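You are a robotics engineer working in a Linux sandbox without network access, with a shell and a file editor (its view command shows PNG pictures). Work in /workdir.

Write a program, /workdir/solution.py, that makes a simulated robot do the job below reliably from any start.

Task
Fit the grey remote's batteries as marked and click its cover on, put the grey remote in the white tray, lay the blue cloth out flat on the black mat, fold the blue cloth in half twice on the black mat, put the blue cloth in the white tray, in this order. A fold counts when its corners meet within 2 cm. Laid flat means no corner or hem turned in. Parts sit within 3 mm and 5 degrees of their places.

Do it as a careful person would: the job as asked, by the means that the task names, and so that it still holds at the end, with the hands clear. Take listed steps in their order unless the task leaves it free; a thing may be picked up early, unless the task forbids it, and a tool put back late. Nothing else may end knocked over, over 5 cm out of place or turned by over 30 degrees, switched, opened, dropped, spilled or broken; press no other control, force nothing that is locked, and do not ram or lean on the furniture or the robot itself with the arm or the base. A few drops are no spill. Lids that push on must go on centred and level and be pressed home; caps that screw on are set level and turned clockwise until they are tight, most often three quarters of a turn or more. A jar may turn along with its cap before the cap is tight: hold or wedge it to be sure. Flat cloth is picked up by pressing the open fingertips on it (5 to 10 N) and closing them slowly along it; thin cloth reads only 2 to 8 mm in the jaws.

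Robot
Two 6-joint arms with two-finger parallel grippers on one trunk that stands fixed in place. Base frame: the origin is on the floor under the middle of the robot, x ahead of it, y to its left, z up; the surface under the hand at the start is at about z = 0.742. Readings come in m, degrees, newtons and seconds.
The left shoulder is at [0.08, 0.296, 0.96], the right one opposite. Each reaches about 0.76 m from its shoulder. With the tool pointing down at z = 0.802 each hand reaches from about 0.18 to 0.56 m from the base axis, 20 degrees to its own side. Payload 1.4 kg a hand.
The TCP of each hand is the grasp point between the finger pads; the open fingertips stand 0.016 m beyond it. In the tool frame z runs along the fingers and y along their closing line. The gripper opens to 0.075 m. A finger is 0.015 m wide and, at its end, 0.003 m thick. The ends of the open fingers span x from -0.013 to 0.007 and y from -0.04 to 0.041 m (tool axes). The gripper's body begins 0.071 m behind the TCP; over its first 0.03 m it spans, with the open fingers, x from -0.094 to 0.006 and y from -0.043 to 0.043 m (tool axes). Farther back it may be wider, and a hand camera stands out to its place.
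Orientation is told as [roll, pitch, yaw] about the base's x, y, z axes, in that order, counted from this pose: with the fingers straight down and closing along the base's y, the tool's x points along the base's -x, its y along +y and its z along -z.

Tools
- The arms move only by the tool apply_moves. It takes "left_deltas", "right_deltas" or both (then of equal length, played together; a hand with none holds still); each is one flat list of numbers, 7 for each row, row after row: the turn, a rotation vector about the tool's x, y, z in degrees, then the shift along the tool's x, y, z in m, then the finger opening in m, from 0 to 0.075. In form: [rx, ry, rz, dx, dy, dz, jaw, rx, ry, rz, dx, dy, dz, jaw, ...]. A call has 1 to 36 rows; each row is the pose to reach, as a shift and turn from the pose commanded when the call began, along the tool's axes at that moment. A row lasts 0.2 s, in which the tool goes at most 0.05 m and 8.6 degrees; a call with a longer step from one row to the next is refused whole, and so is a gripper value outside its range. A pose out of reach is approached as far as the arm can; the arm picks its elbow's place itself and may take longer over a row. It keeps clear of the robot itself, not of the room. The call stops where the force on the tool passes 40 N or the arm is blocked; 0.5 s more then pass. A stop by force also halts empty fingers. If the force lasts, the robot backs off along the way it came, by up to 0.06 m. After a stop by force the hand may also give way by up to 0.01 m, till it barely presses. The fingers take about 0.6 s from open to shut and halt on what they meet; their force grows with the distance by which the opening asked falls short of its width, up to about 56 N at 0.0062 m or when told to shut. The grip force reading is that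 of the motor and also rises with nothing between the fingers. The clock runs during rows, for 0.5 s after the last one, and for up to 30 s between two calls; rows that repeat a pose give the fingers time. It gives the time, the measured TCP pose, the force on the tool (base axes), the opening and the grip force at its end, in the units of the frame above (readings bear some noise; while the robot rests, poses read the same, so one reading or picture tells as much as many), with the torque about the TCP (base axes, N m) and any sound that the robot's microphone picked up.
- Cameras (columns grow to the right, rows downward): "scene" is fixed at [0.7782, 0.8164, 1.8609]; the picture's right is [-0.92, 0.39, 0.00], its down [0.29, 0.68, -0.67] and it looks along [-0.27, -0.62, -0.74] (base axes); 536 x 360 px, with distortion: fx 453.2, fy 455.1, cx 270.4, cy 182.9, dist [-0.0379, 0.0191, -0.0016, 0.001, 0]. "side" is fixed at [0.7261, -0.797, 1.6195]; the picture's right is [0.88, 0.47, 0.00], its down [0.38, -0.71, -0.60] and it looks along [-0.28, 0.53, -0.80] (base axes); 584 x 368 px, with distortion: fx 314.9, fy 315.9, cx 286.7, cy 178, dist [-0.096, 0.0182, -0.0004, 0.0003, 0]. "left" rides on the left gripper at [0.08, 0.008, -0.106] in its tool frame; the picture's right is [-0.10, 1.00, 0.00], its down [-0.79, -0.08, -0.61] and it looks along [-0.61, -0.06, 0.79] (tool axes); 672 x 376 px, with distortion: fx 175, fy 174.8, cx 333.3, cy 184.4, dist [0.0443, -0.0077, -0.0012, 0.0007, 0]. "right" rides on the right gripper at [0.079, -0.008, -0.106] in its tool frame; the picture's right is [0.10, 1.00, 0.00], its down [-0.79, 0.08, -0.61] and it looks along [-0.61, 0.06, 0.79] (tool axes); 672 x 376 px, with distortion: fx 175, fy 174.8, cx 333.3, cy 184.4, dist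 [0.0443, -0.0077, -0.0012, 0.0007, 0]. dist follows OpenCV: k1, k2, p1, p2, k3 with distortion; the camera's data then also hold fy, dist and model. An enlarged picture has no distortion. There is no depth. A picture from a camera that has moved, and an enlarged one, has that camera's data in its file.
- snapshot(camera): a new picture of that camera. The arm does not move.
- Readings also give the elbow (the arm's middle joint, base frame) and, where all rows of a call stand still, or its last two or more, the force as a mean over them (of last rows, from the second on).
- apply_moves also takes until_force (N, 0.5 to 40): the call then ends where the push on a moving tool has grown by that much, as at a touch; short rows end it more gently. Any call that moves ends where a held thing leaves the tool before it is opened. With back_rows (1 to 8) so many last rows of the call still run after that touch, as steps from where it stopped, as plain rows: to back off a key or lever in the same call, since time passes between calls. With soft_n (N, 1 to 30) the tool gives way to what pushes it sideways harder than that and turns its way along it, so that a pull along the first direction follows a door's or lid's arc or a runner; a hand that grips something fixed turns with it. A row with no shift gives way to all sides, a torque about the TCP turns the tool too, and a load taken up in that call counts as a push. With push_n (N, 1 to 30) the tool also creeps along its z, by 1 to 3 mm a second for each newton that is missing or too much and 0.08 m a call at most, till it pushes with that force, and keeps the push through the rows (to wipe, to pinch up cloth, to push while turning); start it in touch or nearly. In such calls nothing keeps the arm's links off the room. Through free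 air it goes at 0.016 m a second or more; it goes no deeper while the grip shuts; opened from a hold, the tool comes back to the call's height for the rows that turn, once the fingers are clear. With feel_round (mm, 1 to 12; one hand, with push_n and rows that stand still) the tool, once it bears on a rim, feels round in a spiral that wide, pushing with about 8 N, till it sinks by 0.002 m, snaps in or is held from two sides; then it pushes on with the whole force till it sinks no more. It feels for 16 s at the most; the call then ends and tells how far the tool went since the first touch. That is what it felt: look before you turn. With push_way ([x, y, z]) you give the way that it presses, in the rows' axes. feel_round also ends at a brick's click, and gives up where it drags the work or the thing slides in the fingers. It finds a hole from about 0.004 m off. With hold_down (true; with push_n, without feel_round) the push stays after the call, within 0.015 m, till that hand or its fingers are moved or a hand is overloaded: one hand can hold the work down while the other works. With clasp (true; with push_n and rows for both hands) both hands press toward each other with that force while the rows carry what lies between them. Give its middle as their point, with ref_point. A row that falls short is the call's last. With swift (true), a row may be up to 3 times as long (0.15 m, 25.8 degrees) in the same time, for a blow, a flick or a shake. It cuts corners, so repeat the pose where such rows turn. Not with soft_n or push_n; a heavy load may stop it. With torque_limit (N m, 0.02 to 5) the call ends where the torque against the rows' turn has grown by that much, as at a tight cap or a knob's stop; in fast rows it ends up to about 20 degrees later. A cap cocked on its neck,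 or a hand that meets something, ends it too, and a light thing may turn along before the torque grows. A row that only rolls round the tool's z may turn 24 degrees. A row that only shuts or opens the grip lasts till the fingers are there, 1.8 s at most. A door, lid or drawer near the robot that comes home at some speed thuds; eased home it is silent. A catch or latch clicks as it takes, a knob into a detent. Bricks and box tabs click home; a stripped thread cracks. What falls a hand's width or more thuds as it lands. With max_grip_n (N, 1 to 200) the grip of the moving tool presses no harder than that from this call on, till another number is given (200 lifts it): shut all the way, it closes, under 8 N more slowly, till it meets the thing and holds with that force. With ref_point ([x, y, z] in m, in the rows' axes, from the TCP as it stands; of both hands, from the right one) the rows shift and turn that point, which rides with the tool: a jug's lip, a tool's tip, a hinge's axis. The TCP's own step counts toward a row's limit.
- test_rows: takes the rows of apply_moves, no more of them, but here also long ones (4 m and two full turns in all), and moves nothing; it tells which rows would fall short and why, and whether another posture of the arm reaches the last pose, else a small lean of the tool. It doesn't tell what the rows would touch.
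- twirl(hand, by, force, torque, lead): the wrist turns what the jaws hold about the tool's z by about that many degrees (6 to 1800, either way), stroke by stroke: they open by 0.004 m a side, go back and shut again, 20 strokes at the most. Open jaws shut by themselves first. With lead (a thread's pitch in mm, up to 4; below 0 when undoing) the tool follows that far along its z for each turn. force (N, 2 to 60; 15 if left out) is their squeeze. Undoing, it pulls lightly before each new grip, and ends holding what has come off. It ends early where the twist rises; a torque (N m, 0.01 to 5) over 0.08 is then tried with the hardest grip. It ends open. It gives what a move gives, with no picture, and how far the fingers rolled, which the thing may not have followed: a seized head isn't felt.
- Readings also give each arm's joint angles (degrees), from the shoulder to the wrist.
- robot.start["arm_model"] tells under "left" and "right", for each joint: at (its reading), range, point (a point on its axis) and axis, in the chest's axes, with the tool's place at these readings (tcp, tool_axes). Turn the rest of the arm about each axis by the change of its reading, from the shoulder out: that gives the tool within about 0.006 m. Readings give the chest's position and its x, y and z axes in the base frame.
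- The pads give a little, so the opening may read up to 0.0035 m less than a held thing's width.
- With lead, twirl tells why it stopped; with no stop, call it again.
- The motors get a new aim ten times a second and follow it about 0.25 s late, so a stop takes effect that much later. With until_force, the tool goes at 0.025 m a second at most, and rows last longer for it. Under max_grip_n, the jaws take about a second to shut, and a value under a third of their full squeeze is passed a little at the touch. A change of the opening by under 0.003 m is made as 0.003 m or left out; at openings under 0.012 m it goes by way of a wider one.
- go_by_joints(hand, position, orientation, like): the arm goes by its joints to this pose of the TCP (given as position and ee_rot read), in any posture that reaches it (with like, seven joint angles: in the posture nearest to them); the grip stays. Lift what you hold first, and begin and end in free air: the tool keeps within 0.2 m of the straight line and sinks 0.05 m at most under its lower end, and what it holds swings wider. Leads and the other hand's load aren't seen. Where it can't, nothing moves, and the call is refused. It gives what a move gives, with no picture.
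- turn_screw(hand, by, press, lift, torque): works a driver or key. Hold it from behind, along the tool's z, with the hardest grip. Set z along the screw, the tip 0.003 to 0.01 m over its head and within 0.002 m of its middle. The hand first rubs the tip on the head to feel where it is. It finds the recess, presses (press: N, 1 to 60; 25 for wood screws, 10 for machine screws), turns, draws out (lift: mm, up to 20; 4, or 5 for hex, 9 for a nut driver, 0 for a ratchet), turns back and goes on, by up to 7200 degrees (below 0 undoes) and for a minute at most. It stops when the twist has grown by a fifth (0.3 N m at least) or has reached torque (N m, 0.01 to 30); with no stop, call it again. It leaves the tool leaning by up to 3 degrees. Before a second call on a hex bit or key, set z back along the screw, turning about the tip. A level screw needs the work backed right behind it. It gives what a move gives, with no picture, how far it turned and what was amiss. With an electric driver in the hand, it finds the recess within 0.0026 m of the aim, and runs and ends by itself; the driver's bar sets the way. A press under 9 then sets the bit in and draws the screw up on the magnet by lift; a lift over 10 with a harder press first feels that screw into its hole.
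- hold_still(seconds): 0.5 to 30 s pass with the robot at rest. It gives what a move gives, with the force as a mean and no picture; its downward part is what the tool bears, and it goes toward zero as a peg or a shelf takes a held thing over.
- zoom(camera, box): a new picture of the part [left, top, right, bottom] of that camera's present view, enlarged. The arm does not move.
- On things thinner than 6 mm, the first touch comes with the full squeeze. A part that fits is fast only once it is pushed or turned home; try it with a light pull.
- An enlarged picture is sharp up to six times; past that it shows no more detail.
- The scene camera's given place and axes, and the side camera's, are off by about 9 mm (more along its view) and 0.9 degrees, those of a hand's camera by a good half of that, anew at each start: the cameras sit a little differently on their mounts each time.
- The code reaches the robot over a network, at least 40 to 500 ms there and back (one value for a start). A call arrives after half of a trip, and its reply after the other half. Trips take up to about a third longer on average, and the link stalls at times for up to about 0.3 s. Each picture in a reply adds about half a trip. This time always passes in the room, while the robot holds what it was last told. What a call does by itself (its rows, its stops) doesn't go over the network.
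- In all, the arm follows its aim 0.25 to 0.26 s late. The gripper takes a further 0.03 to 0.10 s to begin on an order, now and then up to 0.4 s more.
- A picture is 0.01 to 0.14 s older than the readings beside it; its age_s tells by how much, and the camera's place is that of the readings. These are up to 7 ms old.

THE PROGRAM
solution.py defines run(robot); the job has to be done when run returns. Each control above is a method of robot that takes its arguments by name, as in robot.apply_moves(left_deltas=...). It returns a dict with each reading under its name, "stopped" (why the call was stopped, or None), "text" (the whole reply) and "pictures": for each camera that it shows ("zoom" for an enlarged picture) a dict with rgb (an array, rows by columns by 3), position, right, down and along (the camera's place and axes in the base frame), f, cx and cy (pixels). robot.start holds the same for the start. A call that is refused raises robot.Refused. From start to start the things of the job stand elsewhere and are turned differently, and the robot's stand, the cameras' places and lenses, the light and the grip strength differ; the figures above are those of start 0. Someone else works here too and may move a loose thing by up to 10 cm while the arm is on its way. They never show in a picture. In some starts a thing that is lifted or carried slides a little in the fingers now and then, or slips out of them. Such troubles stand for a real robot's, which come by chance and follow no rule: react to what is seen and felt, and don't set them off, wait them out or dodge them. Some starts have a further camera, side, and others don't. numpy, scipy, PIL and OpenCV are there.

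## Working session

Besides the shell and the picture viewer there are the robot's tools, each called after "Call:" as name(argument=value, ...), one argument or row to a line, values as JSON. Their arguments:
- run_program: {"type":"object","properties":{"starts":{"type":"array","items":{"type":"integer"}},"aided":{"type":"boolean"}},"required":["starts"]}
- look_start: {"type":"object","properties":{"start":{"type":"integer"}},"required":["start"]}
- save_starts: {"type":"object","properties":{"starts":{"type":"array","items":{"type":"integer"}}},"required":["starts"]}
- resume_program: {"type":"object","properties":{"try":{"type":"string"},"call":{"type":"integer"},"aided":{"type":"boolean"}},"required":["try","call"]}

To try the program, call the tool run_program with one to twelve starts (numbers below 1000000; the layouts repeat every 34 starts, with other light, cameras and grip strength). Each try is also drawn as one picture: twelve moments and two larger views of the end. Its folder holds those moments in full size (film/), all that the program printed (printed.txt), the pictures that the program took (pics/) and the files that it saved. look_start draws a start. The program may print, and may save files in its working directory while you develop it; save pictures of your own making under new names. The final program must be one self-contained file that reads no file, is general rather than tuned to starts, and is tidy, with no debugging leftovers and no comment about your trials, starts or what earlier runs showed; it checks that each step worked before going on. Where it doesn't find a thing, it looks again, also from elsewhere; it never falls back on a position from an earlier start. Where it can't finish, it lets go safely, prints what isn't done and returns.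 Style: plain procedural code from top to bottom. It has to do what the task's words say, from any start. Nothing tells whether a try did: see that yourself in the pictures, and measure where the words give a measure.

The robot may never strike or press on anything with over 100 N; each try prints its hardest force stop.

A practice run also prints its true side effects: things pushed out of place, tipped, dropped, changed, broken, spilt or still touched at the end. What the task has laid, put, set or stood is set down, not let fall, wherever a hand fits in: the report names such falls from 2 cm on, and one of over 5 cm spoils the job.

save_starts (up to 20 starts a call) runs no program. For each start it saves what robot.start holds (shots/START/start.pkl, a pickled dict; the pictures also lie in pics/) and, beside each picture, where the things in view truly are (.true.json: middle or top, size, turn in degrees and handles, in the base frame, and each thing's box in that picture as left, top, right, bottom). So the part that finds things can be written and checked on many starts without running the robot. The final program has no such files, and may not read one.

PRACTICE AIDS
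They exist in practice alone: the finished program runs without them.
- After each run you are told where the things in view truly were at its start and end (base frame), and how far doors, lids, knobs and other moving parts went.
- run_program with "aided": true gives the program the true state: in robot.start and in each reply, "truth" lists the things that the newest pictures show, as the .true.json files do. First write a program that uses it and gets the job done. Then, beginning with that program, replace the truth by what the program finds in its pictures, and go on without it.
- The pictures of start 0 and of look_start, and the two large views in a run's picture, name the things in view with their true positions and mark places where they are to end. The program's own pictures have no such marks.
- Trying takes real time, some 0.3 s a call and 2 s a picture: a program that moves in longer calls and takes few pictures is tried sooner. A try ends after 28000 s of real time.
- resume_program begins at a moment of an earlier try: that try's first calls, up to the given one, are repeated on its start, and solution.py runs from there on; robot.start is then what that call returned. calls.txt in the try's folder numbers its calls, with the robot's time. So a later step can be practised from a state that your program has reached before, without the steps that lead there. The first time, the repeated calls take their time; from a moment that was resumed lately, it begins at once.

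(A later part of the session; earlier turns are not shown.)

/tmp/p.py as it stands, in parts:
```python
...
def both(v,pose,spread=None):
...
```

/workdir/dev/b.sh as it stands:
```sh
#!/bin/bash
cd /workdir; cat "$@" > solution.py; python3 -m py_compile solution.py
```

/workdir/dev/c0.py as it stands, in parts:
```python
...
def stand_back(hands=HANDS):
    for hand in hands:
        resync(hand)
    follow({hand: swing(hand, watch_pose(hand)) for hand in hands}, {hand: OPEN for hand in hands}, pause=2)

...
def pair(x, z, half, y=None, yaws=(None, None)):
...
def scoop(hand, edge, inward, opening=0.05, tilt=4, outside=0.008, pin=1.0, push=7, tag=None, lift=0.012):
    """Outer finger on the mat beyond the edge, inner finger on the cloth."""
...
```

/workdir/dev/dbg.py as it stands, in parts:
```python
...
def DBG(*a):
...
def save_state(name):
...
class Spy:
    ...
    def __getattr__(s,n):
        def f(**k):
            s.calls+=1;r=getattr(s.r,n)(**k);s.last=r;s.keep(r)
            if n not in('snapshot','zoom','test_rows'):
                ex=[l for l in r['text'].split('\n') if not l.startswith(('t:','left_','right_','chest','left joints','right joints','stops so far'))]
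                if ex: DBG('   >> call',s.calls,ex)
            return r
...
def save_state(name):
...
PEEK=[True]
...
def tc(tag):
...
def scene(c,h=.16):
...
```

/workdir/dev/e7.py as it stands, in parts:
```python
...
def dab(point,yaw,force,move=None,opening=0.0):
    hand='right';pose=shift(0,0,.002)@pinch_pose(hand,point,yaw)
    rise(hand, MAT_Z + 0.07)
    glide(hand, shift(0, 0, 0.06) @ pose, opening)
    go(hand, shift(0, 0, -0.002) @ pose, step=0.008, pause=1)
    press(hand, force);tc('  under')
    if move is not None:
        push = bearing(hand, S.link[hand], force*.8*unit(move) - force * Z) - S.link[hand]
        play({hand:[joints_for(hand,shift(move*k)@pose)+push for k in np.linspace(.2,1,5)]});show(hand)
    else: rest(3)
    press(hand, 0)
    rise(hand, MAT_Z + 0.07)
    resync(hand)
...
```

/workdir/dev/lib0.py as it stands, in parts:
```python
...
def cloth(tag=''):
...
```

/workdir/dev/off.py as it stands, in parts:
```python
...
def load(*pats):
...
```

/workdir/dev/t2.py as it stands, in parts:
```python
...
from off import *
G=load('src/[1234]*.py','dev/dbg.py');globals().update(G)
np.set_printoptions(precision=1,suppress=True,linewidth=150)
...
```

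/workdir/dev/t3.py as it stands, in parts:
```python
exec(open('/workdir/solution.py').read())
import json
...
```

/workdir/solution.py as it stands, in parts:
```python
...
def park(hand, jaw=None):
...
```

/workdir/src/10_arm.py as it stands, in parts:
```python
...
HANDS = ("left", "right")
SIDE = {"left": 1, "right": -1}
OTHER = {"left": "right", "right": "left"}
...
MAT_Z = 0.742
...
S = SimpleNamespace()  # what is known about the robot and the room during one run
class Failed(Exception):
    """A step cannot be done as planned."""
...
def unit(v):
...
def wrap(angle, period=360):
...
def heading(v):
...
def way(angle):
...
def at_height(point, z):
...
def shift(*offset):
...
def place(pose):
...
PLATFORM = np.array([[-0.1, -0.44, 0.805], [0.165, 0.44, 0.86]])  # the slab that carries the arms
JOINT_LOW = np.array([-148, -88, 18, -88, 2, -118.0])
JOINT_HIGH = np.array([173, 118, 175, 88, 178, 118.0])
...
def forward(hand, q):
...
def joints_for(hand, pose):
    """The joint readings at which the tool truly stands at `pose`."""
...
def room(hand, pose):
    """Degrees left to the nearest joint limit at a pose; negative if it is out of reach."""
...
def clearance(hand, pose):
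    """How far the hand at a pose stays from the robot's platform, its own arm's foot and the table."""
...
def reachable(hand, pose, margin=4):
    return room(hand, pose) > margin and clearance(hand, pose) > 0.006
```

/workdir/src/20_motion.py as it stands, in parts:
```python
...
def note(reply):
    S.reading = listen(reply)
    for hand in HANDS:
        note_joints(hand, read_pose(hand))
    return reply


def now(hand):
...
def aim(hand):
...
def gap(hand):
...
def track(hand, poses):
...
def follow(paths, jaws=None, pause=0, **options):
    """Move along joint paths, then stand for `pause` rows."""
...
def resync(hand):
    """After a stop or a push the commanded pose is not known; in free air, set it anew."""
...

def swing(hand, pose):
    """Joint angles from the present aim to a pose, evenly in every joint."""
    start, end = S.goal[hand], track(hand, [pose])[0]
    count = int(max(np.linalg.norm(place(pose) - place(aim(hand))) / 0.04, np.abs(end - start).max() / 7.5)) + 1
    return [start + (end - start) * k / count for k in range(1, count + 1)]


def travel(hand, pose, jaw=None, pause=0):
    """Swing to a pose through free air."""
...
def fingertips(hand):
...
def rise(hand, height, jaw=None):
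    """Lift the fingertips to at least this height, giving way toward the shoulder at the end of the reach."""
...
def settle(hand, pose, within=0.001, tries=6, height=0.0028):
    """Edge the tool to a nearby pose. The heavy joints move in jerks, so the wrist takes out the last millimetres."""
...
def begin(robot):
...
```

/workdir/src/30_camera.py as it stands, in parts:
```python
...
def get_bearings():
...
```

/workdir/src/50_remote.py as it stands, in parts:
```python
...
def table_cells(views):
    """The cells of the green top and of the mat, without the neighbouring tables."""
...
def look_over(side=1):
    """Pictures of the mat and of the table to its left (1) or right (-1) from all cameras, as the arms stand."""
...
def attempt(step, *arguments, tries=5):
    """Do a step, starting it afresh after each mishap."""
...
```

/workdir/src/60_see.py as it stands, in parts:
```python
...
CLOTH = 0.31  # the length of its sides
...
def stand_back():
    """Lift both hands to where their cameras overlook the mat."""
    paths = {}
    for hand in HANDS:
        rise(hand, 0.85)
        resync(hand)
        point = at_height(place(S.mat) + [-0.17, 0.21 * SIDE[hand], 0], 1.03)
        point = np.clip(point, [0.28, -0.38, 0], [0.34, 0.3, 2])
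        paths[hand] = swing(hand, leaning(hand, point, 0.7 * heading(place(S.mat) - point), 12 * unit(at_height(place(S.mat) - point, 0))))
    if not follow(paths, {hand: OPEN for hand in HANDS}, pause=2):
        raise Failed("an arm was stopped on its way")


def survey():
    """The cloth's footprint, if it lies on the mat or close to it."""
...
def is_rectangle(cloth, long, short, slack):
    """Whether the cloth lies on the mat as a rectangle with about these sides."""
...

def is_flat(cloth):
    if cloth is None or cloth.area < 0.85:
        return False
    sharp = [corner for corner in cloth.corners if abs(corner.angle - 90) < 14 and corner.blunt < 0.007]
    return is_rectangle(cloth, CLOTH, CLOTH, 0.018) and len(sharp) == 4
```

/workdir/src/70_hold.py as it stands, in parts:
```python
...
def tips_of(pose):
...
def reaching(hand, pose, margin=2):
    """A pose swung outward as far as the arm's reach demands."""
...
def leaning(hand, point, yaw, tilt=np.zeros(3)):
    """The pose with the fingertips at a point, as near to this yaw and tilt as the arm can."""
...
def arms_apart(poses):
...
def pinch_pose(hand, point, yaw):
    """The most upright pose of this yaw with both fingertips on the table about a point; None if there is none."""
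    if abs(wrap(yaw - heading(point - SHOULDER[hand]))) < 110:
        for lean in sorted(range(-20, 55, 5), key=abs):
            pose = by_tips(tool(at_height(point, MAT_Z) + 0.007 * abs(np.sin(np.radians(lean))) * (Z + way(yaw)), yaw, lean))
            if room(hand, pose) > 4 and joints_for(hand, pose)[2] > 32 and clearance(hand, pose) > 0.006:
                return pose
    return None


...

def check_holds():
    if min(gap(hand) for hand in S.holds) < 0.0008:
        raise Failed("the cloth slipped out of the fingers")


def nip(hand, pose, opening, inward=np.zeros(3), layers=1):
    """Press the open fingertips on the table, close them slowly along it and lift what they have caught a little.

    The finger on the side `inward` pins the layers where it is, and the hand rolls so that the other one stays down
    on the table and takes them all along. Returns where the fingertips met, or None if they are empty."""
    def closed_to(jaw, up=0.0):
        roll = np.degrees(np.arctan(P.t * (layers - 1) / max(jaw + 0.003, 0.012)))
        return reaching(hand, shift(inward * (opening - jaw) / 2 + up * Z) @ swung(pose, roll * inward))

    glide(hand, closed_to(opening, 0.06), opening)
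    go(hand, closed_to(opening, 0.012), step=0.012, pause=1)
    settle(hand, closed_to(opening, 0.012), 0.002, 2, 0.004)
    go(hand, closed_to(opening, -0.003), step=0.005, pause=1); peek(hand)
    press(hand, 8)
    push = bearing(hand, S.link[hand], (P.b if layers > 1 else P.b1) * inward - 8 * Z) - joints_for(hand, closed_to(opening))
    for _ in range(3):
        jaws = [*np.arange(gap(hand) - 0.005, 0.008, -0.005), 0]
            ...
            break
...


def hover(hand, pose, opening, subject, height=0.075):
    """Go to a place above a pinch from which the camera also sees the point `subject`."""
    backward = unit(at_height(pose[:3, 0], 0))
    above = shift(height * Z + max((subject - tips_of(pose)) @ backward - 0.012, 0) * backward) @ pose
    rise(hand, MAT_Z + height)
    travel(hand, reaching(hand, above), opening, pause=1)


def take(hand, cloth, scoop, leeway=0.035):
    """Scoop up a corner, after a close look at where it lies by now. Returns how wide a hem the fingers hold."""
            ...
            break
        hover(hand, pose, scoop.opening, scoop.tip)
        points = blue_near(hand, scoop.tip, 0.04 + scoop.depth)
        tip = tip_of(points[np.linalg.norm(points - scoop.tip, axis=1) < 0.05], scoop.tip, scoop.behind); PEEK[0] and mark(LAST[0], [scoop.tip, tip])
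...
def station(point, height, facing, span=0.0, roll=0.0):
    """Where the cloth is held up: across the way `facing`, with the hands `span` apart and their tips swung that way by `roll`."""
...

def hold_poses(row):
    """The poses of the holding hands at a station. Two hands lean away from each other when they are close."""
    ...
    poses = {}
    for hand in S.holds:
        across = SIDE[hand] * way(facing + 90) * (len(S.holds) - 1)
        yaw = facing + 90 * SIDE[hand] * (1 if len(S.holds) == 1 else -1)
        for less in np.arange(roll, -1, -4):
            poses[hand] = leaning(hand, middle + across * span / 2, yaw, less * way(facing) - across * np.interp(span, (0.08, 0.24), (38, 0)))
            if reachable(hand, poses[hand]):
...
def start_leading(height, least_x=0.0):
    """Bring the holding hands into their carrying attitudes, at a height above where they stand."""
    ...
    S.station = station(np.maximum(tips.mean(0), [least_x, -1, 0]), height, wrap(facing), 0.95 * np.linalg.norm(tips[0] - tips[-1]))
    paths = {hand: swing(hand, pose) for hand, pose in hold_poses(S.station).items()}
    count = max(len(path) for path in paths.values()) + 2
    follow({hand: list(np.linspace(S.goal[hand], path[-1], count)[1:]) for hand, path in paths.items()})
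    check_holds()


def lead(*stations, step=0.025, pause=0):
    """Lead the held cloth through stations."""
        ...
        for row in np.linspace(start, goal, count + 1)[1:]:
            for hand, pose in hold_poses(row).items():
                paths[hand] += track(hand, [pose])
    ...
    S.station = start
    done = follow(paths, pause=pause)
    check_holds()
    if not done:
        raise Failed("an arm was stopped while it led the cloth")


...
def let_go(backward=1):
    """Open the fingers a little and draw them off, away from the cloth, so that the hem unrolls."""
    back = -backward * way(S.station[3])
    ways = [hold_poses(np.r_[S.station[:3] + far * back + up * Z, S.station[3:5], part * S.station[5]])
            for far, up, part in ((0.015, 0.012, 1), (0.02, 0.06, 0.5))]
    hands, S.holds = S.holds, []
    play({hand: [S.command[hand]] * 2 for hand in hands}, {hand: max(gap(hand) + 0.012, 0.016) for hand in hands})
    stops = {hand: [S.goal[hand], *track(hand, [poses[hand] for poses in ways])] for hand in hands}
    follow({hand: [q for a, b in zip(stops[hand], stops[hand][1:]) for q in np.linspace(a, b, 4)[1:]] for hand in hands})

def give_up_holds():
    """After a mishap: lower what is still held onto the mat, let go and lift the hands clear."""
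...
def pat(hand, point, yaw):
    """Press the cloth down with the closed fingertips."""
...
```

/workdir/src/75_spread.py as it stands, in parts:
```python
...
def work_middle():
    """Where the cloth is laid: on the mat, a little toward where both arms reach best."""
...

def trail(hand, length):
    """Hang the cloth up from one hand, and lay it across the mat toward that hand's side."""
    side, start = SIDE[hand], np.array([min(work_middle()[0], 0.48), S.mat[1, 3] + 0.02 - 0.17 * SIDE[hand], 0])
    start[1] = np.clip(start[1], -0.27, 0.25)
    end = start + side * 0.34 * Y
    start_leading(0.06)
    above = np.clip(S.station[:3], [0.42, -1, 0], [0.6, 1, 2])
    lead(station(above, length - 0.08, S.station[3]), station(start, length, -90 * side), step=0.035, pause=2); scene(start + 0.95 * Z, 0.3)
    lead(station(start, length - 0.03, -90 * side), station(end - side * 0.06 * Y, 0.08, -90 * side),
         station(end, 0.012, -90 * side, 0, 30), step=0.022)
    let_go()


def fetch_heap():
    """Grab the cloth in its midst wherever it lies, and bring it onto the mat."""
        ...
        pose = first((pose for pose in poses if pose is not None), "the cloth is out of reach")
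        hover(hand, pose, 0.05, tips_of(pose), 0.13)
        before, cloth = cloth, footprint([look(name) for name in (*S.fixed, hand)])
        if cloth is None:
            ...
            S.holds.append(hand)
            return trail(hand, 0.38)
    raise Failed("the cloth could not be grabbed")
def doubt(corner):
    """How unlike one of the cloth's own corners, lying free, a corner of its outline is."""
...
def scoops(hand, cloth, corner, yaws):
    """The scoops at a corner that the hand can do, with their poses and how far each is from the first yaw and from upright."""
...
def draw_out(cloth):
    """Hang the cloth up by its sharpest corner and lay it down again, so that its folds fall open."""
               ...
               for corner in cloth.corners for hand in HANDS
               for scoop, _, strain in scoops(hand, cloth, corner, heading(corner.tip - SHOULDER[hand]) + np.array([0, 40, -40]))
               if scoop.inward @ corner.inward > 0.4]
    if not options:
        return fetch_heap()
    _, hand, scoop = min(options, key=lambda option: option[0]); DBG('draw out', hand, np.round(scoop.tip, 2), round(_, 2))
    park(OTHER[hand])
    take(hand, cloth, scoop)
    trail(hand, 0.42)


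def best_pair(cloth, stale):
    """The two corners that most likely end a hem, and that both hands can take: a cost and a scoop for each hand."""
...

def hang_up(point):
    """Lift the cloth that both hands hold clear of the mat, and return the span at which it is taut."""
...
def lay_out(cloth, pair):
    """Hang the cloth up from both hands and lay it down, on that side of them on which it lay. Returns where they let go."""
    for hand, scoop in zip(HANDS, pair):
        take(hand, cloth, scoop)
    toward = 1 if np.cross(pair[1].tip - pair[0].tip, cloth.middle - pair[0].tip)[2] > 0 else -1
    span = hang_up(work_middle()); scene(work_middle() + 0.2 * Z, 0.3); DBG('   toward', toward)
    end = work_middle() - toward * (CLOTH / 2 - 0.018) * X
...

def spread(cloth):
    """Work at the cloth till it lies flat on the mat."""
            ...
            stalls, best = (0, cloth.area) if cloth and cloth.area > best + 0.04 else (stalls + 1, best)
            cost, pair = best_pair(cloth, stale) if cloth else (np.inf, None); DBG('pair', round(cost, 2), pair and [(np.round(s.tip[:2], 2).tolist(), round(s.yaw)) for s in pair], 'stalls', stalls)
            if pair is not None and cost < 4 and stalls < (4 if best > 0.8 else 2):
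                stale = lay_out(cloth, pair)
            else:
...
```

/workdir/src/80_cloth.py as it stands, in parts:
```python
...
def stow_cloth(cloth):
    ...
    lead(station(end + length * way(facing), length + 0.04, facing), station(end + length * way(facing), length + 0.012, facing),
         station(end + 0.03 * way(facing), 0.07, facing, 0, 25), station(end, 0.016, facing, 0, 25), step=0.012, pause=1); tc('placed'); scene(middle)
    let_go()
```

```bash
cd /workdir
python3 - <<'E'
def sub(f,*pairs):
    s=open(f).read()
    for a,b in zip(pairs[::2],pairs[1::2]):
        assert s.count(a)==1,(f,a,s.count(a))
        s=s.replace(a,b)
    open(f,'w').write(s)
sub('src/10_arm.py','[-148, -88, 18,','[-148, -88, 27,')
sub('src/20_motion.py','''def swing(hand, pose):
    """Joint angles from the present aim to a pose, evenly in every joint."""
    start, end = S.goal[hand], track(hand, [pose])[0]
    count = int(max(np.linalg.norm(place(pose) - place(aim(hand))) / 0.04, np.abs(end - start).max() / 7.5)) + 1
    return [start + (end - start) * k / count for k in range(1, count + 1)]
''','''def swing(hand, *poses, step=0.04):
    """Joint angles from the present aim through the poses, evenly in every joint."""
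    path = [S.goal[hand]]
    for end in track(hand, poses):
        far = np.linalg.norm(place(forward(hand, end)) - place(forward(hand, path[-1])))
        path += list(np.linspace(path[-1], end, int(max(far / step, np.abs(end - path[-1]).max() / 7.5)) + 2)[1:])
    return path[1:]


def together(paths):
    """Joint paths drawn out to the same length."""
    count = max(len(path) for path in paths.values())
    parts = np.arange(1, count + 1) / count
    return {hand: list(np.column_stack([np.interp(parts * len(path), range(len(path) + 1), angles) for angles in np.transpose([S.goal[hand], *path])]))
            for hand, path in paths.items()}
''')
sub('src/60_see.py','''    paths = {}
    for hand in HANDS:
        rise(hand, 0.85)
        resync(hand)
        point''','''    paths, apart_way = {}, unit(at_height(place(aim("left")) - place(aim("right")), 0))
    for hand in HANDS:
        resync(hand)
        clear = reaching(hand, shift(0.03 * SIDE[hand] * apart_way + max(0.86 - fingertips(hand)[2], 0) * Z) @ aim(hand))
        point''','''        paths[hand] = swing(hand, leaning(hand, point, 0.7 * heading(place(S.mat) - point), 12 * unit(at_height(place(S.mat) - point, 0))))
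''','''        overlook = leaning(hand, point, 0.7 * heading(place(S.mat) - point), 12 * unit(at_height(place(S.mat) - point, 0)))
        paths[hand] = swing(hand, *[clear] * reachable(hand, clear, 1), overlook)
''')
sub('src/10_arm.py','    return room(hand, pose) > margin and clearance(hand, pose) > 0.006','    return bool(room(hand, pose) > margin and clearance(hand, pose) > 0.006)')
sub('src/70_hold.py',"joints_for(hand, pose)[2] > 32 and ","",
"            if room(hand, pose) > 4 and clearance(hand, pose) > 0.006:","            if reachable(hand, pose, 5):",
'''    settle(hand, closed_to(opening, 0.012), 0.002, 2, 0.004)
''','''    settle(hand, closed_to(opening, 0.012), 0.002, 2, 0.004)
    if np.linalg.norm((tips_of(now(hand)) - tips_of(pose))[:2]) > 0.012:
        raise Failed(f"the {hand} hand cannot get at the cloth")
''',
'''def hold_poses(row):''','''def hold_poses(row, hands):''',
'''    for hand in S.holds:
        across = SIDE[hand] * way(facing + 90) * (len(S.holds) - 1)
        yaw = facing + 90 * SIDE[hand] * (1 if len(S.holds) == 1 else -1)''','''    for hand in hands:
        across = SIDE[hand] * way(facing + 90) * (len(hands) - 1)
        yaw = facing + 90 * SIDE[hand] * (1 if len(hands) == 1 else -1)''',
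"(0.08, 0.24), (38, 0)","(0.12, 0.27), (42, 0)",
'''    paths = {hand: swing(hand, pose) for hand, pose in hold_poses(S.station).items()}
    count = max(len(path) for path in paths.values()) + 2
    follow({hand: list(np.linspace(S.goal[hand], path[-1], count)[1:]) for hand, path in paths.items()})
    check_holds()
''','''    done = follow(together({hand: swing(hand, pose, step=0.02) for hand, pose in hold_poses(S.station, S.holds).items()}))
    check_holds(done)
''',
'''def check_holds():
    if min(gap(hand) for hand in S.holds) < 0.0008:
        raise Failed("the cloth slipped out of the fingers")
''','''def check_holds(done):
    if min(gap(hand) for hand in S.holds) < 0.0008:
        raise Failed("the cloth slipped out of the fingers")
    if not done:
        raise Failed("an arm was stopped while it led the cloth")
''',
"hold_poses(row).items()","hold_poses(row, S.holds).items()",
'''    done = follow(paths, pause=pause)
    check_holds()
    if not done:
        raise Failed("an arm was stopped while it led the cloth")
''','''    check_holds(follow(paths, pause=pause))
''',
"part * S.station[5]])\n","part * S.station[5]], S.holds)\n",
'''    stops = {hand: [S.goal[hand], *track(hand, [poses[hand] for poses in ways])] for hand in hands}
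    follow({hand: [q for a, b in zip(stops[hand], stops[hand][1:]) for q in np.linspace(a, b, 4)[1:]] for hand in hands})''',
'''    follow(together({hand: swing(hand, *(poses[hand] for poses in ways), step=0.012) for hand in hands}))''',
'''    for hand in HANDS:
        rise(hand, 0.85)
''','''    for hand in sorted(HANDS, key=lambda hand: -fingertips(hand)[2]):
        rise(hand, 0.8)
''',
'''def hover(hand, pose, opening, subject, height=0.075):
    """Go to a place above a pinch from which the camera also sees the point `subject`."""
    backward = unit(at_height(pose[:3, 0], 0))
    above = shift(height * Z + max((subject - tips_of(pose)) @ backward - 0.012, 0) * backward) @ pose
    rise(hand, MAT_Z + height)
    travel(hand, reaching(hand, above), opening, pause=1)
''','''def above(hand, pose, subject, height=0.075):
    """A pose above a pinch from which the camera also sees the point `subject`."""
    backward = unit(at_height(pose[:3, 0], 0))
    return reaching(hand, shift(height * Z + max((subject - tips_of(pose)) @ backward - 0.012, 0) * backward) @ pose)
''',
"        hover(hand, pose, scoop.opening, scoop.tip)\n","        rise(hand, MAT_Z + 0.07)\n        travel(hand, above(hand, pose, scoop.tip), scoop.opening, pause=1)\n")
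s=open('src/75_spread.py').read()
a=s.index('def trail');b=s.index('def fetch_heap')
s=s[:a]+'''def trail(hand, length):
    """Hang the cloth up from one hand, and lay this length of it across the mat, toward that hand's side."""
    side, height = SIDE[hand], max(length + 0.08, 0.34)
    start = np.array([min(work_middle()[0], 0.48), np.clip(S.mat[1, 3] + 0.015 - side * length / 2, -0.27, 0.25), 0])
    end = start + side * length * Y
    start_leading(0.06)
    lead(station(np.clip(S.station[:3], [0.42, -1, 0], [0.6, 1, 2]), height - 0.08, S.station[3]),
         station(start, height, -90 * side), step=0.035, pause=2); scene(start + 0.95 * Z, 0.3)
    lead(station(start, length + 0.05, -90 * side), station(end - side * 0.06 * Y, 0.08, -90 * side),
         station(end, 0.014, -90 * side, 0, 30), step=0.022)
    let_go()


'''+s[b:]
s=s.replace("        hover(hand, pose, 0.05, tips_of(pose), 0.13)\n","        rise(hand, 0.88)\n        travel(hand, above(hand, pose, tips_of(pose), 0.13), 0.05, pause=1)\n").replace("trail(hand, 0.38)","trail(hand, 0.17)").replace("trail(hand, 0.42)","trail(hand, 0.34)")
s=s.replace('''np.array([0, 40, -40]))
               if scoop.inward @ corner.inward > 0.4]''','''np.array([0, 30, -30, 60, -60, 90, -90]))
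               if way(scoop.yaw - 90 * SIDE[hand]) @ corner.inward > 0.5]''')
a=s.index('def best_pair');b=s.index('def hang_up')
s=s[:a]+'''def make_room(hand, pose, scoop, other_pose, other_scoop):
    """Where a hand that has pinched can wait, so that the other one gets at its corner, and the trouble of it; or None."""
    away = unit(at_height(tips_of(pose) - tips_of(other_pose), 0))
    short = max(0.24 - np.linalg.norm(tips_of(pose) - tips_of(other_pose)), 0)
    others = other_pose, above(OTHER[hand], other_pose, other_scoop.tip)
    for lean, drawn in ((0, 0), (30, 0), (30, short)):
        wait = leaning(hand, tips_of(pose) + drawn * away + (0.012 + lean / 2500) * Z, scoop.yaw, -lean * away)
        if reachable(hand, wait) and all(arms_apart({hand: wait, OTHER[hand]: other}) > 0.045 for other in others):
            return lean / 150 + 4 * drawn + 9 * max(0.28 - tips_of(wait)[0], 0), hand, wait
    return None


def best_pair(cloth, stale):
    """A plan for taking the two corners that most likely end a hem, and its cost."""
    doubts = [doubt(corner) + 1.2 * any(np.linalg.norm((corner.tip - point)[:2]) < 0.06 for point in stale) for corner in cloth.corners]
    pairs = []
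    for (left, a), (right, b) in permutations(zip(cloth.corners, doubts), 2):
        length, facing = np.linalg.norm(left.tip - right.tip), wrap(heading(left.tip - right.tip) - 90)
        beyond = ((cloth.points - left.tip) @ way(facing) > 0).mean()
        if 0.12 < length < 0.36 and abs(facing) < 110:
            pairs.append((a + b + min(max(0.29 - length, 0) / 0.07, 1) + max(length - 0.32, 0) / 0.02 + 3 * min(beyond, 1 - beyond)
                          + abs(facing) / 200 + 0.3 * (beyond < 0.5), left, right, facing))
    best = SimpleNamespace(cost=4, scoops=None)
    for cost, left, right, facing in sorted(pairs, key=lambda pair: pair[0]):
        carried = station(np.maximum((left.tip + right.tip) / 2, [0.33, -1, 0]), 0.09, facing, max(np.linalg.norm(left.tip - right.tip) - 0.04, 0.2))
        if cost > best.cost or not arms_apart(hold_poses(carried, HANDS)) > 0.035:
            continue
        ways = [list(scoops(hand, cloth, corner, facing - SIDE[hand] * np.array([90, 70, 110, 45, 20, 0, -25])))
                for hand, corner in zip(HANDS, (left, right))]
        for (a, pose_a, strain_a), (b, pose_b, strain_b) in sorted(product(*ways), key=lambda both: both[0][2] + both[1][2]):
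            total = cost + (strain_a + strain_b) / 2
            if total > best.cost:
                break
            for trouble, hand, wait in filter(None, (make_room("left", pose_a, a, pose_b, b), make_room("right", pose_b, b, pose_a, a))):
                if total + trouble < best.cost:
                    best = SimpleNamespace(cost=total + trouble, scoops={"left": a, "right": b}, first=hand, wait=wait)
    return best if best.scoops else None


'''+s[b:]
s=s.replace('''    for hand, scoop in zip(HANDS, pair):
        take(hand, cloth, scoop)
    toward = 1 if np.cross(pair[1].tip - pair[0].tip, cloth.middle - pair[0].tip)[2] > 0 else -1
''','''    left, right = (pair.scoops[hand].tip for hand in HANDS)
    toward = 1 if np.cross(right - left, cloth.middle - left)[2] > 0 else -1
    park(OTHER[pair.first])
    take(pair.first, cloth, pair.scoops[pair.first])
    check_holds(follow({pair.first: swing(pair.first, pair.wait, step=0.015)}))
    take(OTHER[pair.first], cloth, pair.scoops[OTHER[pair.first]], 0.045)
''')
s=s.replace('''            cost, pair = best_pair(cloth, stale) if cloth else (np.inf, None); DBG('pair', round(cost, 2), pair and [(np.round(s.tip[:2], 2).tolist(), round(s.yaw)) for s in pair], 'stalls', stalls)
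            if pair is not None and cost < 4 and stalls < (4 if best > 0.8 else 2):
''','''            pair = cloth and stalls < (4 if best > 0.8 else 2) and best_pair(cloth, stale)
            if pair:
                DBG('pair', round(pair.cost, 2), pair.first, [([c.tip is s.tip for c in cloth.corners].index(True), round(s.yaw)) for s in pair.scoops.values()], 'stalls', stalls)
''')
s=s.replace("DBG('draw out', hand, np.round(scoop.tip, 2), round(_, 2))","DBG('draw out', hand, [c.tip is scoop.tip for c in cloth.corners].index(True), round(scoop.yaw), round(_, 2))")
open('src/75_spread.py','w').write(s)
sub('dev/dbg.py',"                if ex: DBG('   >> call',s.calls,ex)","""                tag=' '.join(ex)
                for a,b in(('would meet the other arm','MEET'),('held thing left','left tool'),('was blocked','blocked')):
                    if a in tag and 'leant' not in tag: tag=b
                if ex and tag!=s.__dict__.get('tag'): DBG('   >>',s.calls,tag)
                s.tag=tag""")
E
cat > dev/sub.py <<'E'
def sub(f,*pairs):
    s=open(f).read()
    for a,b in zip(pairs[::2],pairs[1::2]):
        assert s.count(a)==1,(f,a,s.count(a))
        s=s.replace(a,b)
    open(f,'w').write(s)
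E
cat > dev/t4.py <<'E'
exec(open('/workdir/solution.py').read())
import glob
for st in(0,3,15,18):
    S.__dict__.update(pickle.load(open(f'runs/083_start{st}/cal.pkl','rb')))
    for f in sorted(glob.glob(f'runs/083_start{st}/s0*.sv'))[1:]:
        c=pickle.load(open(f,'rb'))[0]
        if np.abs(c.middle-place(S.mat))[:2].max()>.2: continue
        t=time.time();p=best_pair(c,[])
        print(st,f[-7:-3],round(time.time()-t,1),p and (round(p.cost,2),p.first,[([k.tip is s.tip for k in c.corners].index(True),round(s.yaw)) for s in p.scoops.values()]))
for sp in(.15,.18,.21,.24,.27): print(sp,[round(arms_apart(hold_poses(station([x,-.1,0],h,f,sp),HANDS)),3) for x,h,f in((.45,.09,0),(.45,.09,60),(.45,.09,-90),(.45,.33,0),(.33,.01,0))])
E
dev/b.sh src/[1-8]*.py dev/dbg.py dev/e11.py; OMP_NUM_THREADS=1 python3 dev/t4.py
```

```text
0 s002 0.3 (np.float64(1.96), 'right', [(6, -40), (7, 115)])
0 s003 0.3 (np.float64(1.56), 'left', [(6, -87), (7, 23)])
0 s004 0.3 (np.float64(1.65), 'left', [(6, -86), (7, 24)])
0 s005 0.4 (np.float64(1.77), 'left', [(3, -102), (5, 8)])
0 s006 0.6 (np.float64(1.88), 'right', [(3, -55), (5, 80)])
0 s007 0.0 (np.float64(0.63), 'left', [(3, -88), (5, 92)])
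0 s008 0.1 (np.float64(1.65), 'left', [(1, -55), (0, 60)])
3 s002 1.1 (np.float64(2.6), 'left', [(4, -90), (7, 90)])
3 s003 1.4 (np.float64(2.81), 'left', [(5, -99), (8, 81)])
3 s004 0.5 (np.float64(2.03), 'left', [(4, -92), (7, 88)])
3 s005 0.5 (np.float64(1.68), 'left', [(4, -70), (3, 90)])
3 s006 0.1 (np.float64(0.41), 'left', [(4, -74), (0, 106)])
3 s007 0.1 (np.float64(0.64), 'left', [(4, -80), (5, 100)])
3 s008 0.1 (np.float64(1.38), 'left', [(1, -70), (0, 70)])
15 s008 0.4 (np.float64(2.76), 'left', [(7, -45), (0, 135)])
15 s009 0.1 (np.float64(2.07), 'right', [(5, -82), (0, 98)])
15 s010 0.1 (np.float64(3.25), 'left', [(2, -44), (1, 46)])
15 s011 0.1 (np.float64(1.39), 'right', [(2, -82), (0, 78)])
18 s004 0.6 (np.float64(2.6), 'right', [(5, -2), (7, 88)])
18 s005 0.5 (np.float64(2.27), 'right', [(4, -2), (6, 88)])
18 s006 0.7 (np.float64(2.61), 'right', [(5, -1), (7, 89)])
18 s007 0.7 (np.float64(2.58), 'right', [(4, -60), (7, 75)])
18 s008 0.5 (np.float64(2.62), 'right', [(5, -1), (7, 89)])
18 s009 0.6 (np.float64(2.56), 'right', [(5, -3), (7, 87)])
0.15 [np.float64(0.083), np.float64(0.046), np.float64(0.028), np.float64(0.105), np.float64(0.082)]
0.18 [np.float64(0.077), np.float64(0.048), np.float64(0.025), np.float64(0.111), np.float64(0.076)]
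0.21 [np.float64(0.073), np.float64(0.053), np.float64(0.024), np.float64(0.11), np.float64(0.071)]
0.24 [np.float64(0.07), np.float64(0.054), np.float64(0.026), np.float64(0.108), np.float64(0.068)]
0.27 [np.float64(0.071), np.float64(0.041), np.float64(0.024), np.float64(0.108), np.float64(0.068)]
```

```bash
cd /workdir; python3 - <<'E'
import sys;sys.path.insert(0,'dev')
from sub import sub
s=open('src/75_spread.py').read()
a=s.index('def spread(cloth)')
s=s[:a]+'''def spread_further(cloth):
    """One move toward a flat cloth. Where two hands have gained nothing for a while, it is drawn out anew by one."""
    memo = S.spreading
    memo.stalls, memo.area = (0, cloth.area) if cloth and cloth.area > memo.area + 0.04 else (memo.stalls + 1, memo.area)
    pair = cloth and memo.stalls < (4 if memo.area > 0.8 else 2) and best_pair(cloth, memo.stale)
    if pair:
        DBG('pair', round(pair.cost, 2), pair.first, [([c.tip is s.tip for c in cloth.corners].index(True), round(s.yaw)) for s in pair.scoops.values()], 'stalls', memo.stalls)
        memo.stale = lay_out(cloth, pair)
        return
    forget_spreading()
    if cloth:
        draw_out(cloth)
    else:
        fetch_heap()


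def forget_spreading():
    S.spreading = SimpleNamespace(stale=[], area=0, stalls=0)


'''
open('src/75_spread.py','w').write(s)
s=open('src/60_see.py').read()
a=s.index('def is_flat')
s=s[:a]+'''def is_folded(cloth, times):
    """Whether the cloth lies on the mat, flat or folded in half once or twice."""
    if cloth is None or abs(cloth.area * 2 ** times - 1) > 0.2:
        return False
    if times:
        return is_rectangle(cloth, CLOTH / times, CLOTH / 2, 0.025)
    sharp = [corner for corner in cloth.corners if abs(corner.angle - 90) < 14 and corner.blunt < 0.007]
    return is_rectangle(cloth, CLOTH, CLOTH, 0.018) and len(sharp) == 4


'''
open('src/60_see.py','w').write(s)
sub('src/80_cloth.py',"0.016, facing, 0, 25), step=0.012, pause=1); tc('placed'); scene(middle)\n    let_go()\n","""0.016, facing, 0, 25), step=0.012, pause=1); tc('placed'); scene(middle)
    let_go(); tc('off')
    pat("right", end + 0.005 * way(facing), facing - 90)
    pat("right", end + (CLOTH / 4 - aside - 0.014) * way(facing + 90) - (hem - 0.016) * way(facing), facing - 90); tc('patted')
    rise("right", 0.9)
    park("right"); scene(middle, 0.14)
""")
E
cat > src/90_run.py <<'E'
# ---------------------------------------------------------------- the job

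def do_cloth():
    """Spread, fold and stow the cloth. Its outline tells after each move how far the job has really come."""
    S.holds, S.dice = [], np.random.default_rng(0)
    forget_spreading()
    folds, repeats = -1, 0
    for _ in range(P.n):
        try:
            cloth, before = survey(), folds; tc('  now')
            folds = next((times for times in (folds + 1, folds) if 0 <= times <= 2 and is_folded(cloth, times)), -1)
            repeats = repeats + 1 if folds == before >= 0 else 0
            PEEK[0] = folds >= 0; folds != before and save_state('fold%d_%d' % (folds, S.robot.calls))
            if folds < 0 or repeats > 2:
                folds = -1
                spread_further(cloth)
            else:
                forget_spreading()
                (fold_once, fold_again, stow_cloth)[folds](cloth)
                if folds == 2:
                    return
        except Failed as trouble:
            print(f"{trouble}; trying again"); DBG('MISHAP', trouble)
            give_up_holds()
    raise Failed("too many mishaps")


def run(robot):
    begin(robot)
    S.place, S.filled, S.load = {}, [], None
    get_bearings(); save_state('cal')
    S.table = table_cells(look_over())
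    attempt(read_slots)
    for slot in (1, -1):
        attempt(fit_part, "battery", slot)
    attempt(fit_part, "cover", 0)
    attempt(stow_remote); PEEK[0] = False; save_state('stowed')
    do_cloth(); save_state('end')
E
cat > dev/full.py <<'E'
P=SimpleNamespace(d2=.055,o2=.04,d3=.055,o3=.05,h=.1,t=.0015,b=5.5,b1=3,n=13)
_run=run
@guard
def run(robot): _run(Spy(robot))
E
dev/b.sh src/[1-9]*.py dev/dbg.py dev/full.py
```

```text
(no output)
```

Call:
run_program(
  starts=[0,3,4,9,12,14,15,18,22,23],
  aided=true,
)

```text
start 0: the program ran to its end; ended at 1095 s after 651 calls; force stops 1, the hardest at 47 N; side effects: none; picture: runs/086_start0/film.png
truly, at the start (base frame, m): grey remote middle [0.394, 0.238, 0.751], turned -89.0 degrees; red battery middle [0.274, 0.236, 0.747], turned -140.0 degrees; red battery middle [0.474, 0.276, 0.747], turned 5.0 degrees; battery cover middle [0.322, 0.209, 0.746], turned -93.0 degrees; white tray top [0.516, -0.465, 0.744], turned -70.0 degrees; blue cloth middle [0.645, 0.296, 0.763], its own corners [[0.549, 0.357, 0.741], [0.558, 0.257, 0.741], [0.701, 0.225, 0.746], [0.655, 0.39, 0.741]], 23% lying open; black mat top [0.486, -0.08, 0.742], turned -90.0 degrees; battery rest middle [0.319, 0.3, 0.745], turned -90.0 degrees
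truly, at the end (base frame, m): grey remote middle [0.417, -0.499, 0.755], turned -71.0 degrees; battery cover middle [0.403, -0.459, 0.761], turned 109.0 degrees; white tray top [0.516, -0.465, 0.744], turned -70.0 degrees; blue cloth middle [0.497, -0.077, 0.757], its own corners [[0.499, 0.074, 0.745], [0.504, -0.173, 0.748], [0.454, -0.091, 0.76], [0.47, -0.048, 0.745]], 26% lying open; black mat top [0.486, -0.08, 0.742], turned -90.0 degrees; battery rest middle [0.319, 0.3, 0.745], turned -90.0 degrees; white tray middle [0.516, -0.465, 0.752], turned -70.0 degrees
the cloth is not where it was; trying again
an arm was stopped while it led the cloth; trying again
an arm was stopped while it led the cloth
an arm was stopped while it led the cloth; trying again
an arm was stopped while it led the cloth
an arm was stopped while it led the cloth; trying again

start 3: the program ran to its end; ended at 1054 s after 694 calls; force stops 0; side effects: none; picture: runs/086_start3/film.png
truly, at the start (base frame, m): grey remote middle [0.436, 0.326, 0.751], turned -77.0 degrees; red battery middle [0.387, 0.179, 0.747], turned -101.0 degrees; red battery middle [0.33, 0.211, 0.747], turned 83.0 degrees; battery cover middle [0.448, 0.161, 0.747], turned 85.0 degrees; white tray top [0.464, -0.469, 0.744], turned -98.0 degrees; blue cloth middle [0.659, 0.265, 0.759], its own corners [[0.579, 0.303, 0.741], [0.588, 0.209, 0.741], [0.729, 0.256, 0.741], [0.651, 0.355, 0.741]], 25% lying open; black mat top [0.486, -0.08, 0.742], turned -90.0 degrees; battery rest middle [0.319, 0.3, 0.745], turned -90.0 degrees
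truly, at the end (base frame, m): grey remote middle [0.357, -0.453, 0.755], turned 82.0 degrees; battery cover middle [0.351, -0.495, 0.761], turned 82.0 degrees; white tray top [0.464, -0.47, 0.744], turned -98.0 degrees; blue cloth middle [0.473, -0.083, 0.746], its own corners [[0.618, 0.069, 0.758], [0.619, -0.205, 0.743], [0.326, -0.249, 0.743], [0.354, 0.055, 0.743]], 86% lying open; black mat top [0.486, -0.08, 0.742], turned -90.0 degrees; white tray middle [0.464, -0.47, 0.752], turned -98.0 degrees; battery rest middle [0.319, 0.3, 0.745], turned -90.0 degrees

start 4: the program ran to its end; ended at 1277 s after 704 calls; force stops 0; side effects: none; picture: runs/086_start4/film.png
truly, at the start (base frame, m): grey remote middle [0.406, 0.245, 0.751], turned -90.0 degrees; red battery middle [0.266, 0.211, 0.747], turned 67.0 degrees; red battery middle [0.499, 0.211, 0.747], turned 94.0 degrees; battery cover middle [0.332, 0.176, 0.746], turned 167.0 degrees; white tray top [0.484, -0.442, 0.744], turned -93.0 degrees; blue cloth middle [0.661, 0.272, 0.76], its own corners [[0.583, 0.326, 0.741], [0.57, 0.221, 0.741], [0.72, 0.245, 0.741], [0.697, 0.37, 0.741]], 25% lying open; black mat top [0.486, -0.08, 0.742], turned -90.0 degrees; battery rest middle [0.319, 0.3, 0.745], turned -90.0 degrees
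truly, at the end (base frame, m): grey remote middle [0.376, -0.436, 0.755], turned 87.0 degrees; battery cover middle [0.373, -0.478, 0.761], turned 87.0 degrees; white tray top [0.484, -0.443, 0.744], turned -93.0 degrees; blue cloth middle [0.435, -0.017, 0.748], its own corners [[0.372, 0.057, 0.743], [0.341, -0.146, 0.743], [0.558, -0.18, 0.743], [0.588, 0.118, 0.755]], 73% lying open; black mat top [0.486, -0.08, 0.742], turned -90.0 degrees; battery rest middle [0.319, 0.3, 0.745], turned -90.0 degrees; white tray middle [0.484, -0.443, 0.752], turned -93.0 degrees
the cloth has moved; trying again
the cloth could not be pinched; trying again

start 9: the program ran to its end; ended at 1163 s after 739 calls; force stops 2, the hardest at 40 N; side effects: none; picture: runs/086_start9/film.png
truly, at the start (base frame, m): grey remote middle [0.404, 0.045, 0.753], turned 116.0 degrees; red battery middle [0.354, 0.203, 0.755], turned 95.0 degrees; red battery middle [0.46, 0.181, 0.747], turned -167.0 degrees; battery cover middle [0.297, 0.072, 0.746], turned -79.0 degrees; white tray top [0.504, -0.526, 0.744], turned -90.0 degrees; blue cloth middle [0.615, 0.141, 0.767], its own corners [[0.514, 0.179, 0.749], [0.556, 0.065, 0.741], [0.679, 0.111, 0.741], [0.604, 0.243, 0.741]], 21% lying open; black mat top [0.486, -0.18, 0.742], turned -90.0 degrees; battery rest middle [0.371, 0.237, 0.745], turned -84.0 degrees
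truly, at the end (base frame, m): grey remote middle [0.4, -0.525, 0.755], turned -90.0 degrees; battery cover middle [0.399, -0.483, 0.761], turned 90.0 degrees; white tray top [0.504, -0.526, 0.744], turned -90.0 degrees; blue cloth middle [0.469, -0.154, 0.746], its own corners [[0.335, -0.004, 0.743], [0.322, -0.297, 0.743], [0.62, -0.293, 0.743], [0.611, -0.021, 0.761]], 93% lying open; black mat top [0.486, -0.18, 0.742], turned -90.0 degrees; battery rest middle [0.373, 0.238, 0.745], turned -84.0 degrees; white tray middle [0.504, -0.526, 0.752], turned -90.0 degrees
the left hand was stopped on its way; trying again
the battery or the remote is not where it should be; trying again
the cloth has moved; trying again
an arm was stopped while it led the cloth; trying again
an arm was stopped while it led the cloth; trying again

start 12: the program ran to its end; ended at 1290 s after 704 calls; force stops 0; side effects: none; picture: runs/086_start12/film.png
truly, at the start (base frame, m): grey remote middle [0.362, 0.276, 0.751], turned -86.0 degrees; red battery middle [0.295, 0.444, 0.747], turned 165.0 degrees; red battery middle [0.194, 0.224, 0.747], turned 14.0 degrees; battery cover middle [0.235, 0.164, 0.746], turned 91.0 degrees; white tray top [0.383, -0.463, 0.744], turned -81.0 degrees; blue cloth middle [0.57, 0.272, 0.76], its own corners [[0.472, 0.312, 0.741], [0.492, 0.195, 0.741], [0.627, 0.244, 0.741], [0.556, 0.346, 0.741]], 25% lying open; black mat top [0.386, -0.08, 0.742], turned -90.0 degrees; battery rest middle [0.219, 0.3, 0.745], turned -90.0 degrees
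truly, at the end (base frame, m): grey remote middle [0.277, -0.477, 0.755], turned -81.0 degrees; battery cover middle [0.27, -0.436, 0.761], turned -81.0 degrees; white tray top [0.383, -0.463, 0.744], turned -81.0 degrees; blue cloth middle [0.491, -0.049, 0.747], its own corners [[0.5, 0.02, 0.743], [0.409, 0.136, 0.742], [0.328, -0.116, 0.767], [0.589, -0.24, 0.761]], 75% lying open; black mat top [0.386, -0.08, 0.742], turned -90.0 degrees; white tray middle [0.383, -0.463, 0.752], turned -81.0 degrees; battery rest middle [0.219, 0.3, 0.745], turned -90.0 degrees
the right hand was stopped on its way; trying again

start 14: the program ran to its end; ended at 1281 s after 761 calls; force stops 0; side effects: none; picture: runs/086_start14/film.png
truly, at the start (base frame, m): grey remote middle [0.415, 0.453, 0.751], turned 96.0 degrees; red battery middle [0.252, 0.497, 0.747], turned -23.0 degrees; red battery middle [0.296, 0.246, 0.748], turned -79.0 degrees; battery cover middle [0.303, 0.319, 0.746], turned -171.0 degrees; white tray top [0.509, -0.366, 0.744], turned -76.0 degrees; blue cloth middle [0.606, 0.339, 0.761], its own corners [[0.537, 0.418, 0.741], [0.521, 0.295, 0.741], [0.633, 0.287, 0.741], [0.621, 0.434, 0.753]], 25% lying open; black mat top [0.436, 0.02, 0.742], turned -90.0 degrees; battery rest middle [0.269, 0.4, 0.745], turned -90.0 degrees
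truly, at the end (base frame, m): grey remote middle [0.403, -0.392, 0.755], turned 104.0 degrees; battery cover middle [0.413, -0.433, 0.761], turned 104.0 degrees; white tray top [0.509, -0.367, 0.744], turned -76.0 degrees; blue cloth middle [0.54, -0.005, 0.747], its own corners [[0.599, 0.122, 0.743], [0.363, 0.072, 0.743], [0.506, -0.209, 0.753], [0.489, -0.078, 0.743]], 67% lying open; black mat top [0.436, 0.02, 0.742], turned -90.0 degrees; white tray middle [0.509, -0.367, 0.752], turned -76.0 degrees

start 15: the program ran to its end; ended at 402 s after 249 calls; force stops 0; side effects: none; picture: runs/086_start15/film.png
truly, at the start (base frame, m): grey remote middle [0.497, 0.149, 0.751], turned -85.0 degrees; red battery middle [0.419, 0.17, 0.747], turned -115.0 degrees; red battery middle [0.479, 0.266, 0.747], turned 20.0 degrees; battery cover middle [0.353, 0.073, 0.746], turned 159.0 degrees; white tray top [0.551, -0.524, 0.744], turned -91.0 degrees; blue cloth middle [0.718, 0.204, 0.761], its own corners [[0.615, 0.269, 0.741], [0.632, 0.158, 0.741], [0.765, 0.151, 0.742], [0.71, 0.304, 0.756]], 26% lying open; black mat top [0.536, -0.18, 0.742], turned -90.0 degrees; battery rest middle [0.366, 0.244, 0.745], turned -102.0 degrees
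truly, at the end (base frame, m): grey remote middle [0.414, -0.061, 0.753], turned 45.0 degrees; red battery middle [0.419, 0.17, 0.747], turned -115.0 degrees; red battery middle [0.39, -0.097, 0.754], turned 46.0 degrees; battery cover middle [0.353, 0.073, 0.746], turned 159.0 degrees; white tray top [0.551, -0.524, 0.744], turned -91.0 degrees; blue cloth middle [0.718, 0.204, 0.761], its own corners [[0.615, 0.269, 0.741], [0.632, 0.158, 0.741], [0.765, 0.151, 0.742], [0.71, 0.304, 0.756]], 26% lying open; black mat top [0.536, -0.18, 0.742], turned -90.0 degrees; battery rest middle [0.366, 0.244, 0.745], turned -102.0 degrees; white tray middle [0.551, -0.524, 0.752], turned -91.0 degrees
the battery was not found; trying again
the battery was not found; trying again
the battery was not found; trying again
the battery was not found; trying again
the battery was not found; trying again

start 18: the program ran to its end; ended at 1325 s after 743 calls; force stops 0; side effects: none; picture: runs/086_start18/film.png
truly, at the start (base frame, m): grey remote middle [0.308, 0.123, 0.751], turned -86.0 degrees; red battery middle [0.226, 0.297, 0.747], turned -169.0 degrees; red battery middle [0.195, 0.137, 0.747], turned 93.0 degrees; battery cover middle [0.214, 0.052, 0.747], turned 23.0 degrees; white tray top [0.354, -0.569, 0.744], turned -89.0 degrees; blue cloth middle [0.554, 0.18, 0.759], its own corners [[0.432, 0.194, 0.748], [0.468, 0.107, 0.741], [0.625, 0.167, 0.744], [0.522, 0.231, 0.749]], 24% lying open; black mat top [0.386, -0.18, 0.742], turned -90.0 degrees; battery rest middle [0.203, 0.22, 0.745], turned -79.0 degrees
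truly, at the end (base frame, m): grey remote middle [0.249, -0.57, 0.755], turned -88.0 degrees; battery cover middle [0.247, -0.528, 0.761], turned 91.0 degrees; white tray top [0.354, -0.569, 0.744], turned -89.0 degrees; blue cloth middle [0.434, -0.142, 0.745], its own corners [[0.277, 0.011, 0.752], [0.283, -0.299, 0.746], [0.595, -0.29, 0.755], [0.575, -0.002, 0.743]], 94% lying open; black mat top [0.386, -0.18, 0.742], turned -90.0 degrees; white tray middle [0.354, -0.569, 0.752], turned -89.0 degrees
the cloth's lower corners do not come to lie flat; trying again

start 22: the program ran to its end; ended at 1031 s after 598 calls; force stops 0; side effects: none; picture: runs/086_start22/film.png
truly, at the start (base frame, m): grey remote middle [0.497, 0.28, 0.751], turned -86.0 degrees; red battery middle [0.534, 0.415, 0.747], turned 0.0 degrees; red battery middle [0.373, 0.279, 0.755], turned -83.0 degrees; battery cover middle [0.367, 0.191, 0.746], turned -168.0 degrees; white tray top [0.51, -0.47, 0.744], turned -105.0 degrees; blue cloth middle [0.651, 0.352, 0.758], its own corners [[0.517, 0.35, 0.741], [0.598, 0.25, 0.741], [0.726, 0.361, 0.741], [0.595, 0.432, 0.749]], 30% lying open; black mat top [0.536, -0.08, 0.742], turned -90.0 degrees; battery rest middle [0.353, 0.277, 0.745], turned -83.0 degrees
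truly, at the end (base frame, m): grey remote middle [0.406, -0.445, 0.755], turned 75.0 degrees; battery cover middle [0.395, -0.485, 0.761], turned 76.0 degrees; white tray top [0.511, -0.472, 0.744], turned -104.0 degrees; blue cloth middle [0.51, -0.417, 0.756], its own corners [[0.452, -0.515, 0.745], [0.407, -0.331, 0.753], [0.42, -0.297, 0.752], [0.446, -0.484, 0.76]], 35% lying open; black mat top [0.536, -0.08, 0.742], turned -90.0 degrees; battery rest middle [0.352, 0.277, 0.745], turned -83.0 degrees; white tray middle [0.511, -0.472, 0.752], turned -104.0 degrees; round lens middle [0.386, -0.755, 0.758], turned -90.0 degrees; round lens middle [0.436, -0.755, 0.758], turned -90.0 degrees

start 23: the program ran to its end; ended at 1064 s after 701 calls; force stops 0; side effects: none; picture: runs/086_start23/film.png
truly, at the start (base frame, m): grey remote middle [0.426, 0.32, 0.751], turned -100.0 degrees; red battery middle [0.44, 0.507, 0.747], turned 65.0 degrees; red battery middle [0.305, 0.473, 0.747], turned -157.0 degrees; battery cover middle [0.319, 0.29, 0.746], turned -60.0 degrees; white tray top [0.442, -0.325, 0.744], turned -89.0 degrees; blue cloth middle [0.641, 0.418, 0.76], its own corners [[0.548, 0.471, 0.741], [0.565, 0.357, 0.741], [0.704, 0.384, 0.741], [0.624, 0.5, 0.751]], 27% lying open; black mat top [0.486, 0.02, 0.742], turned -90.0 degrees; battery rest middle [0.319, 0.4, 0.745], turned -90.0 degrees; white tray middle [0.442, -0.325, 0.752], turned -89.0 degrees
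truly, at the end (base frame, m): grey remote middle [0.335, -0.327, 0.755], turned 91.0 degrees; battery cover middle [0.336, -0.369, 0.761], turned -89.0 degrees; white tray top [0.443, -0.325, 0.744], turned -89.0 degrees; blue cloth middle [0.457, -0.009, 0.746], its own corners [[0.613, -0.156, 0.759], [0.601, 0.149, 0.747], [0.299, 0.14, 0.743], [0.316, -0.154, 0.754]], 92% lying open; black mat top [0.486, 0.02, 0.742], turned -90.0 degrees; white tray middle [0.443, -0.325, 0.752], turned -89.0 degrees; battery rest middle [0.319, 0.4, 0.745], turned -90.0 degrees
```

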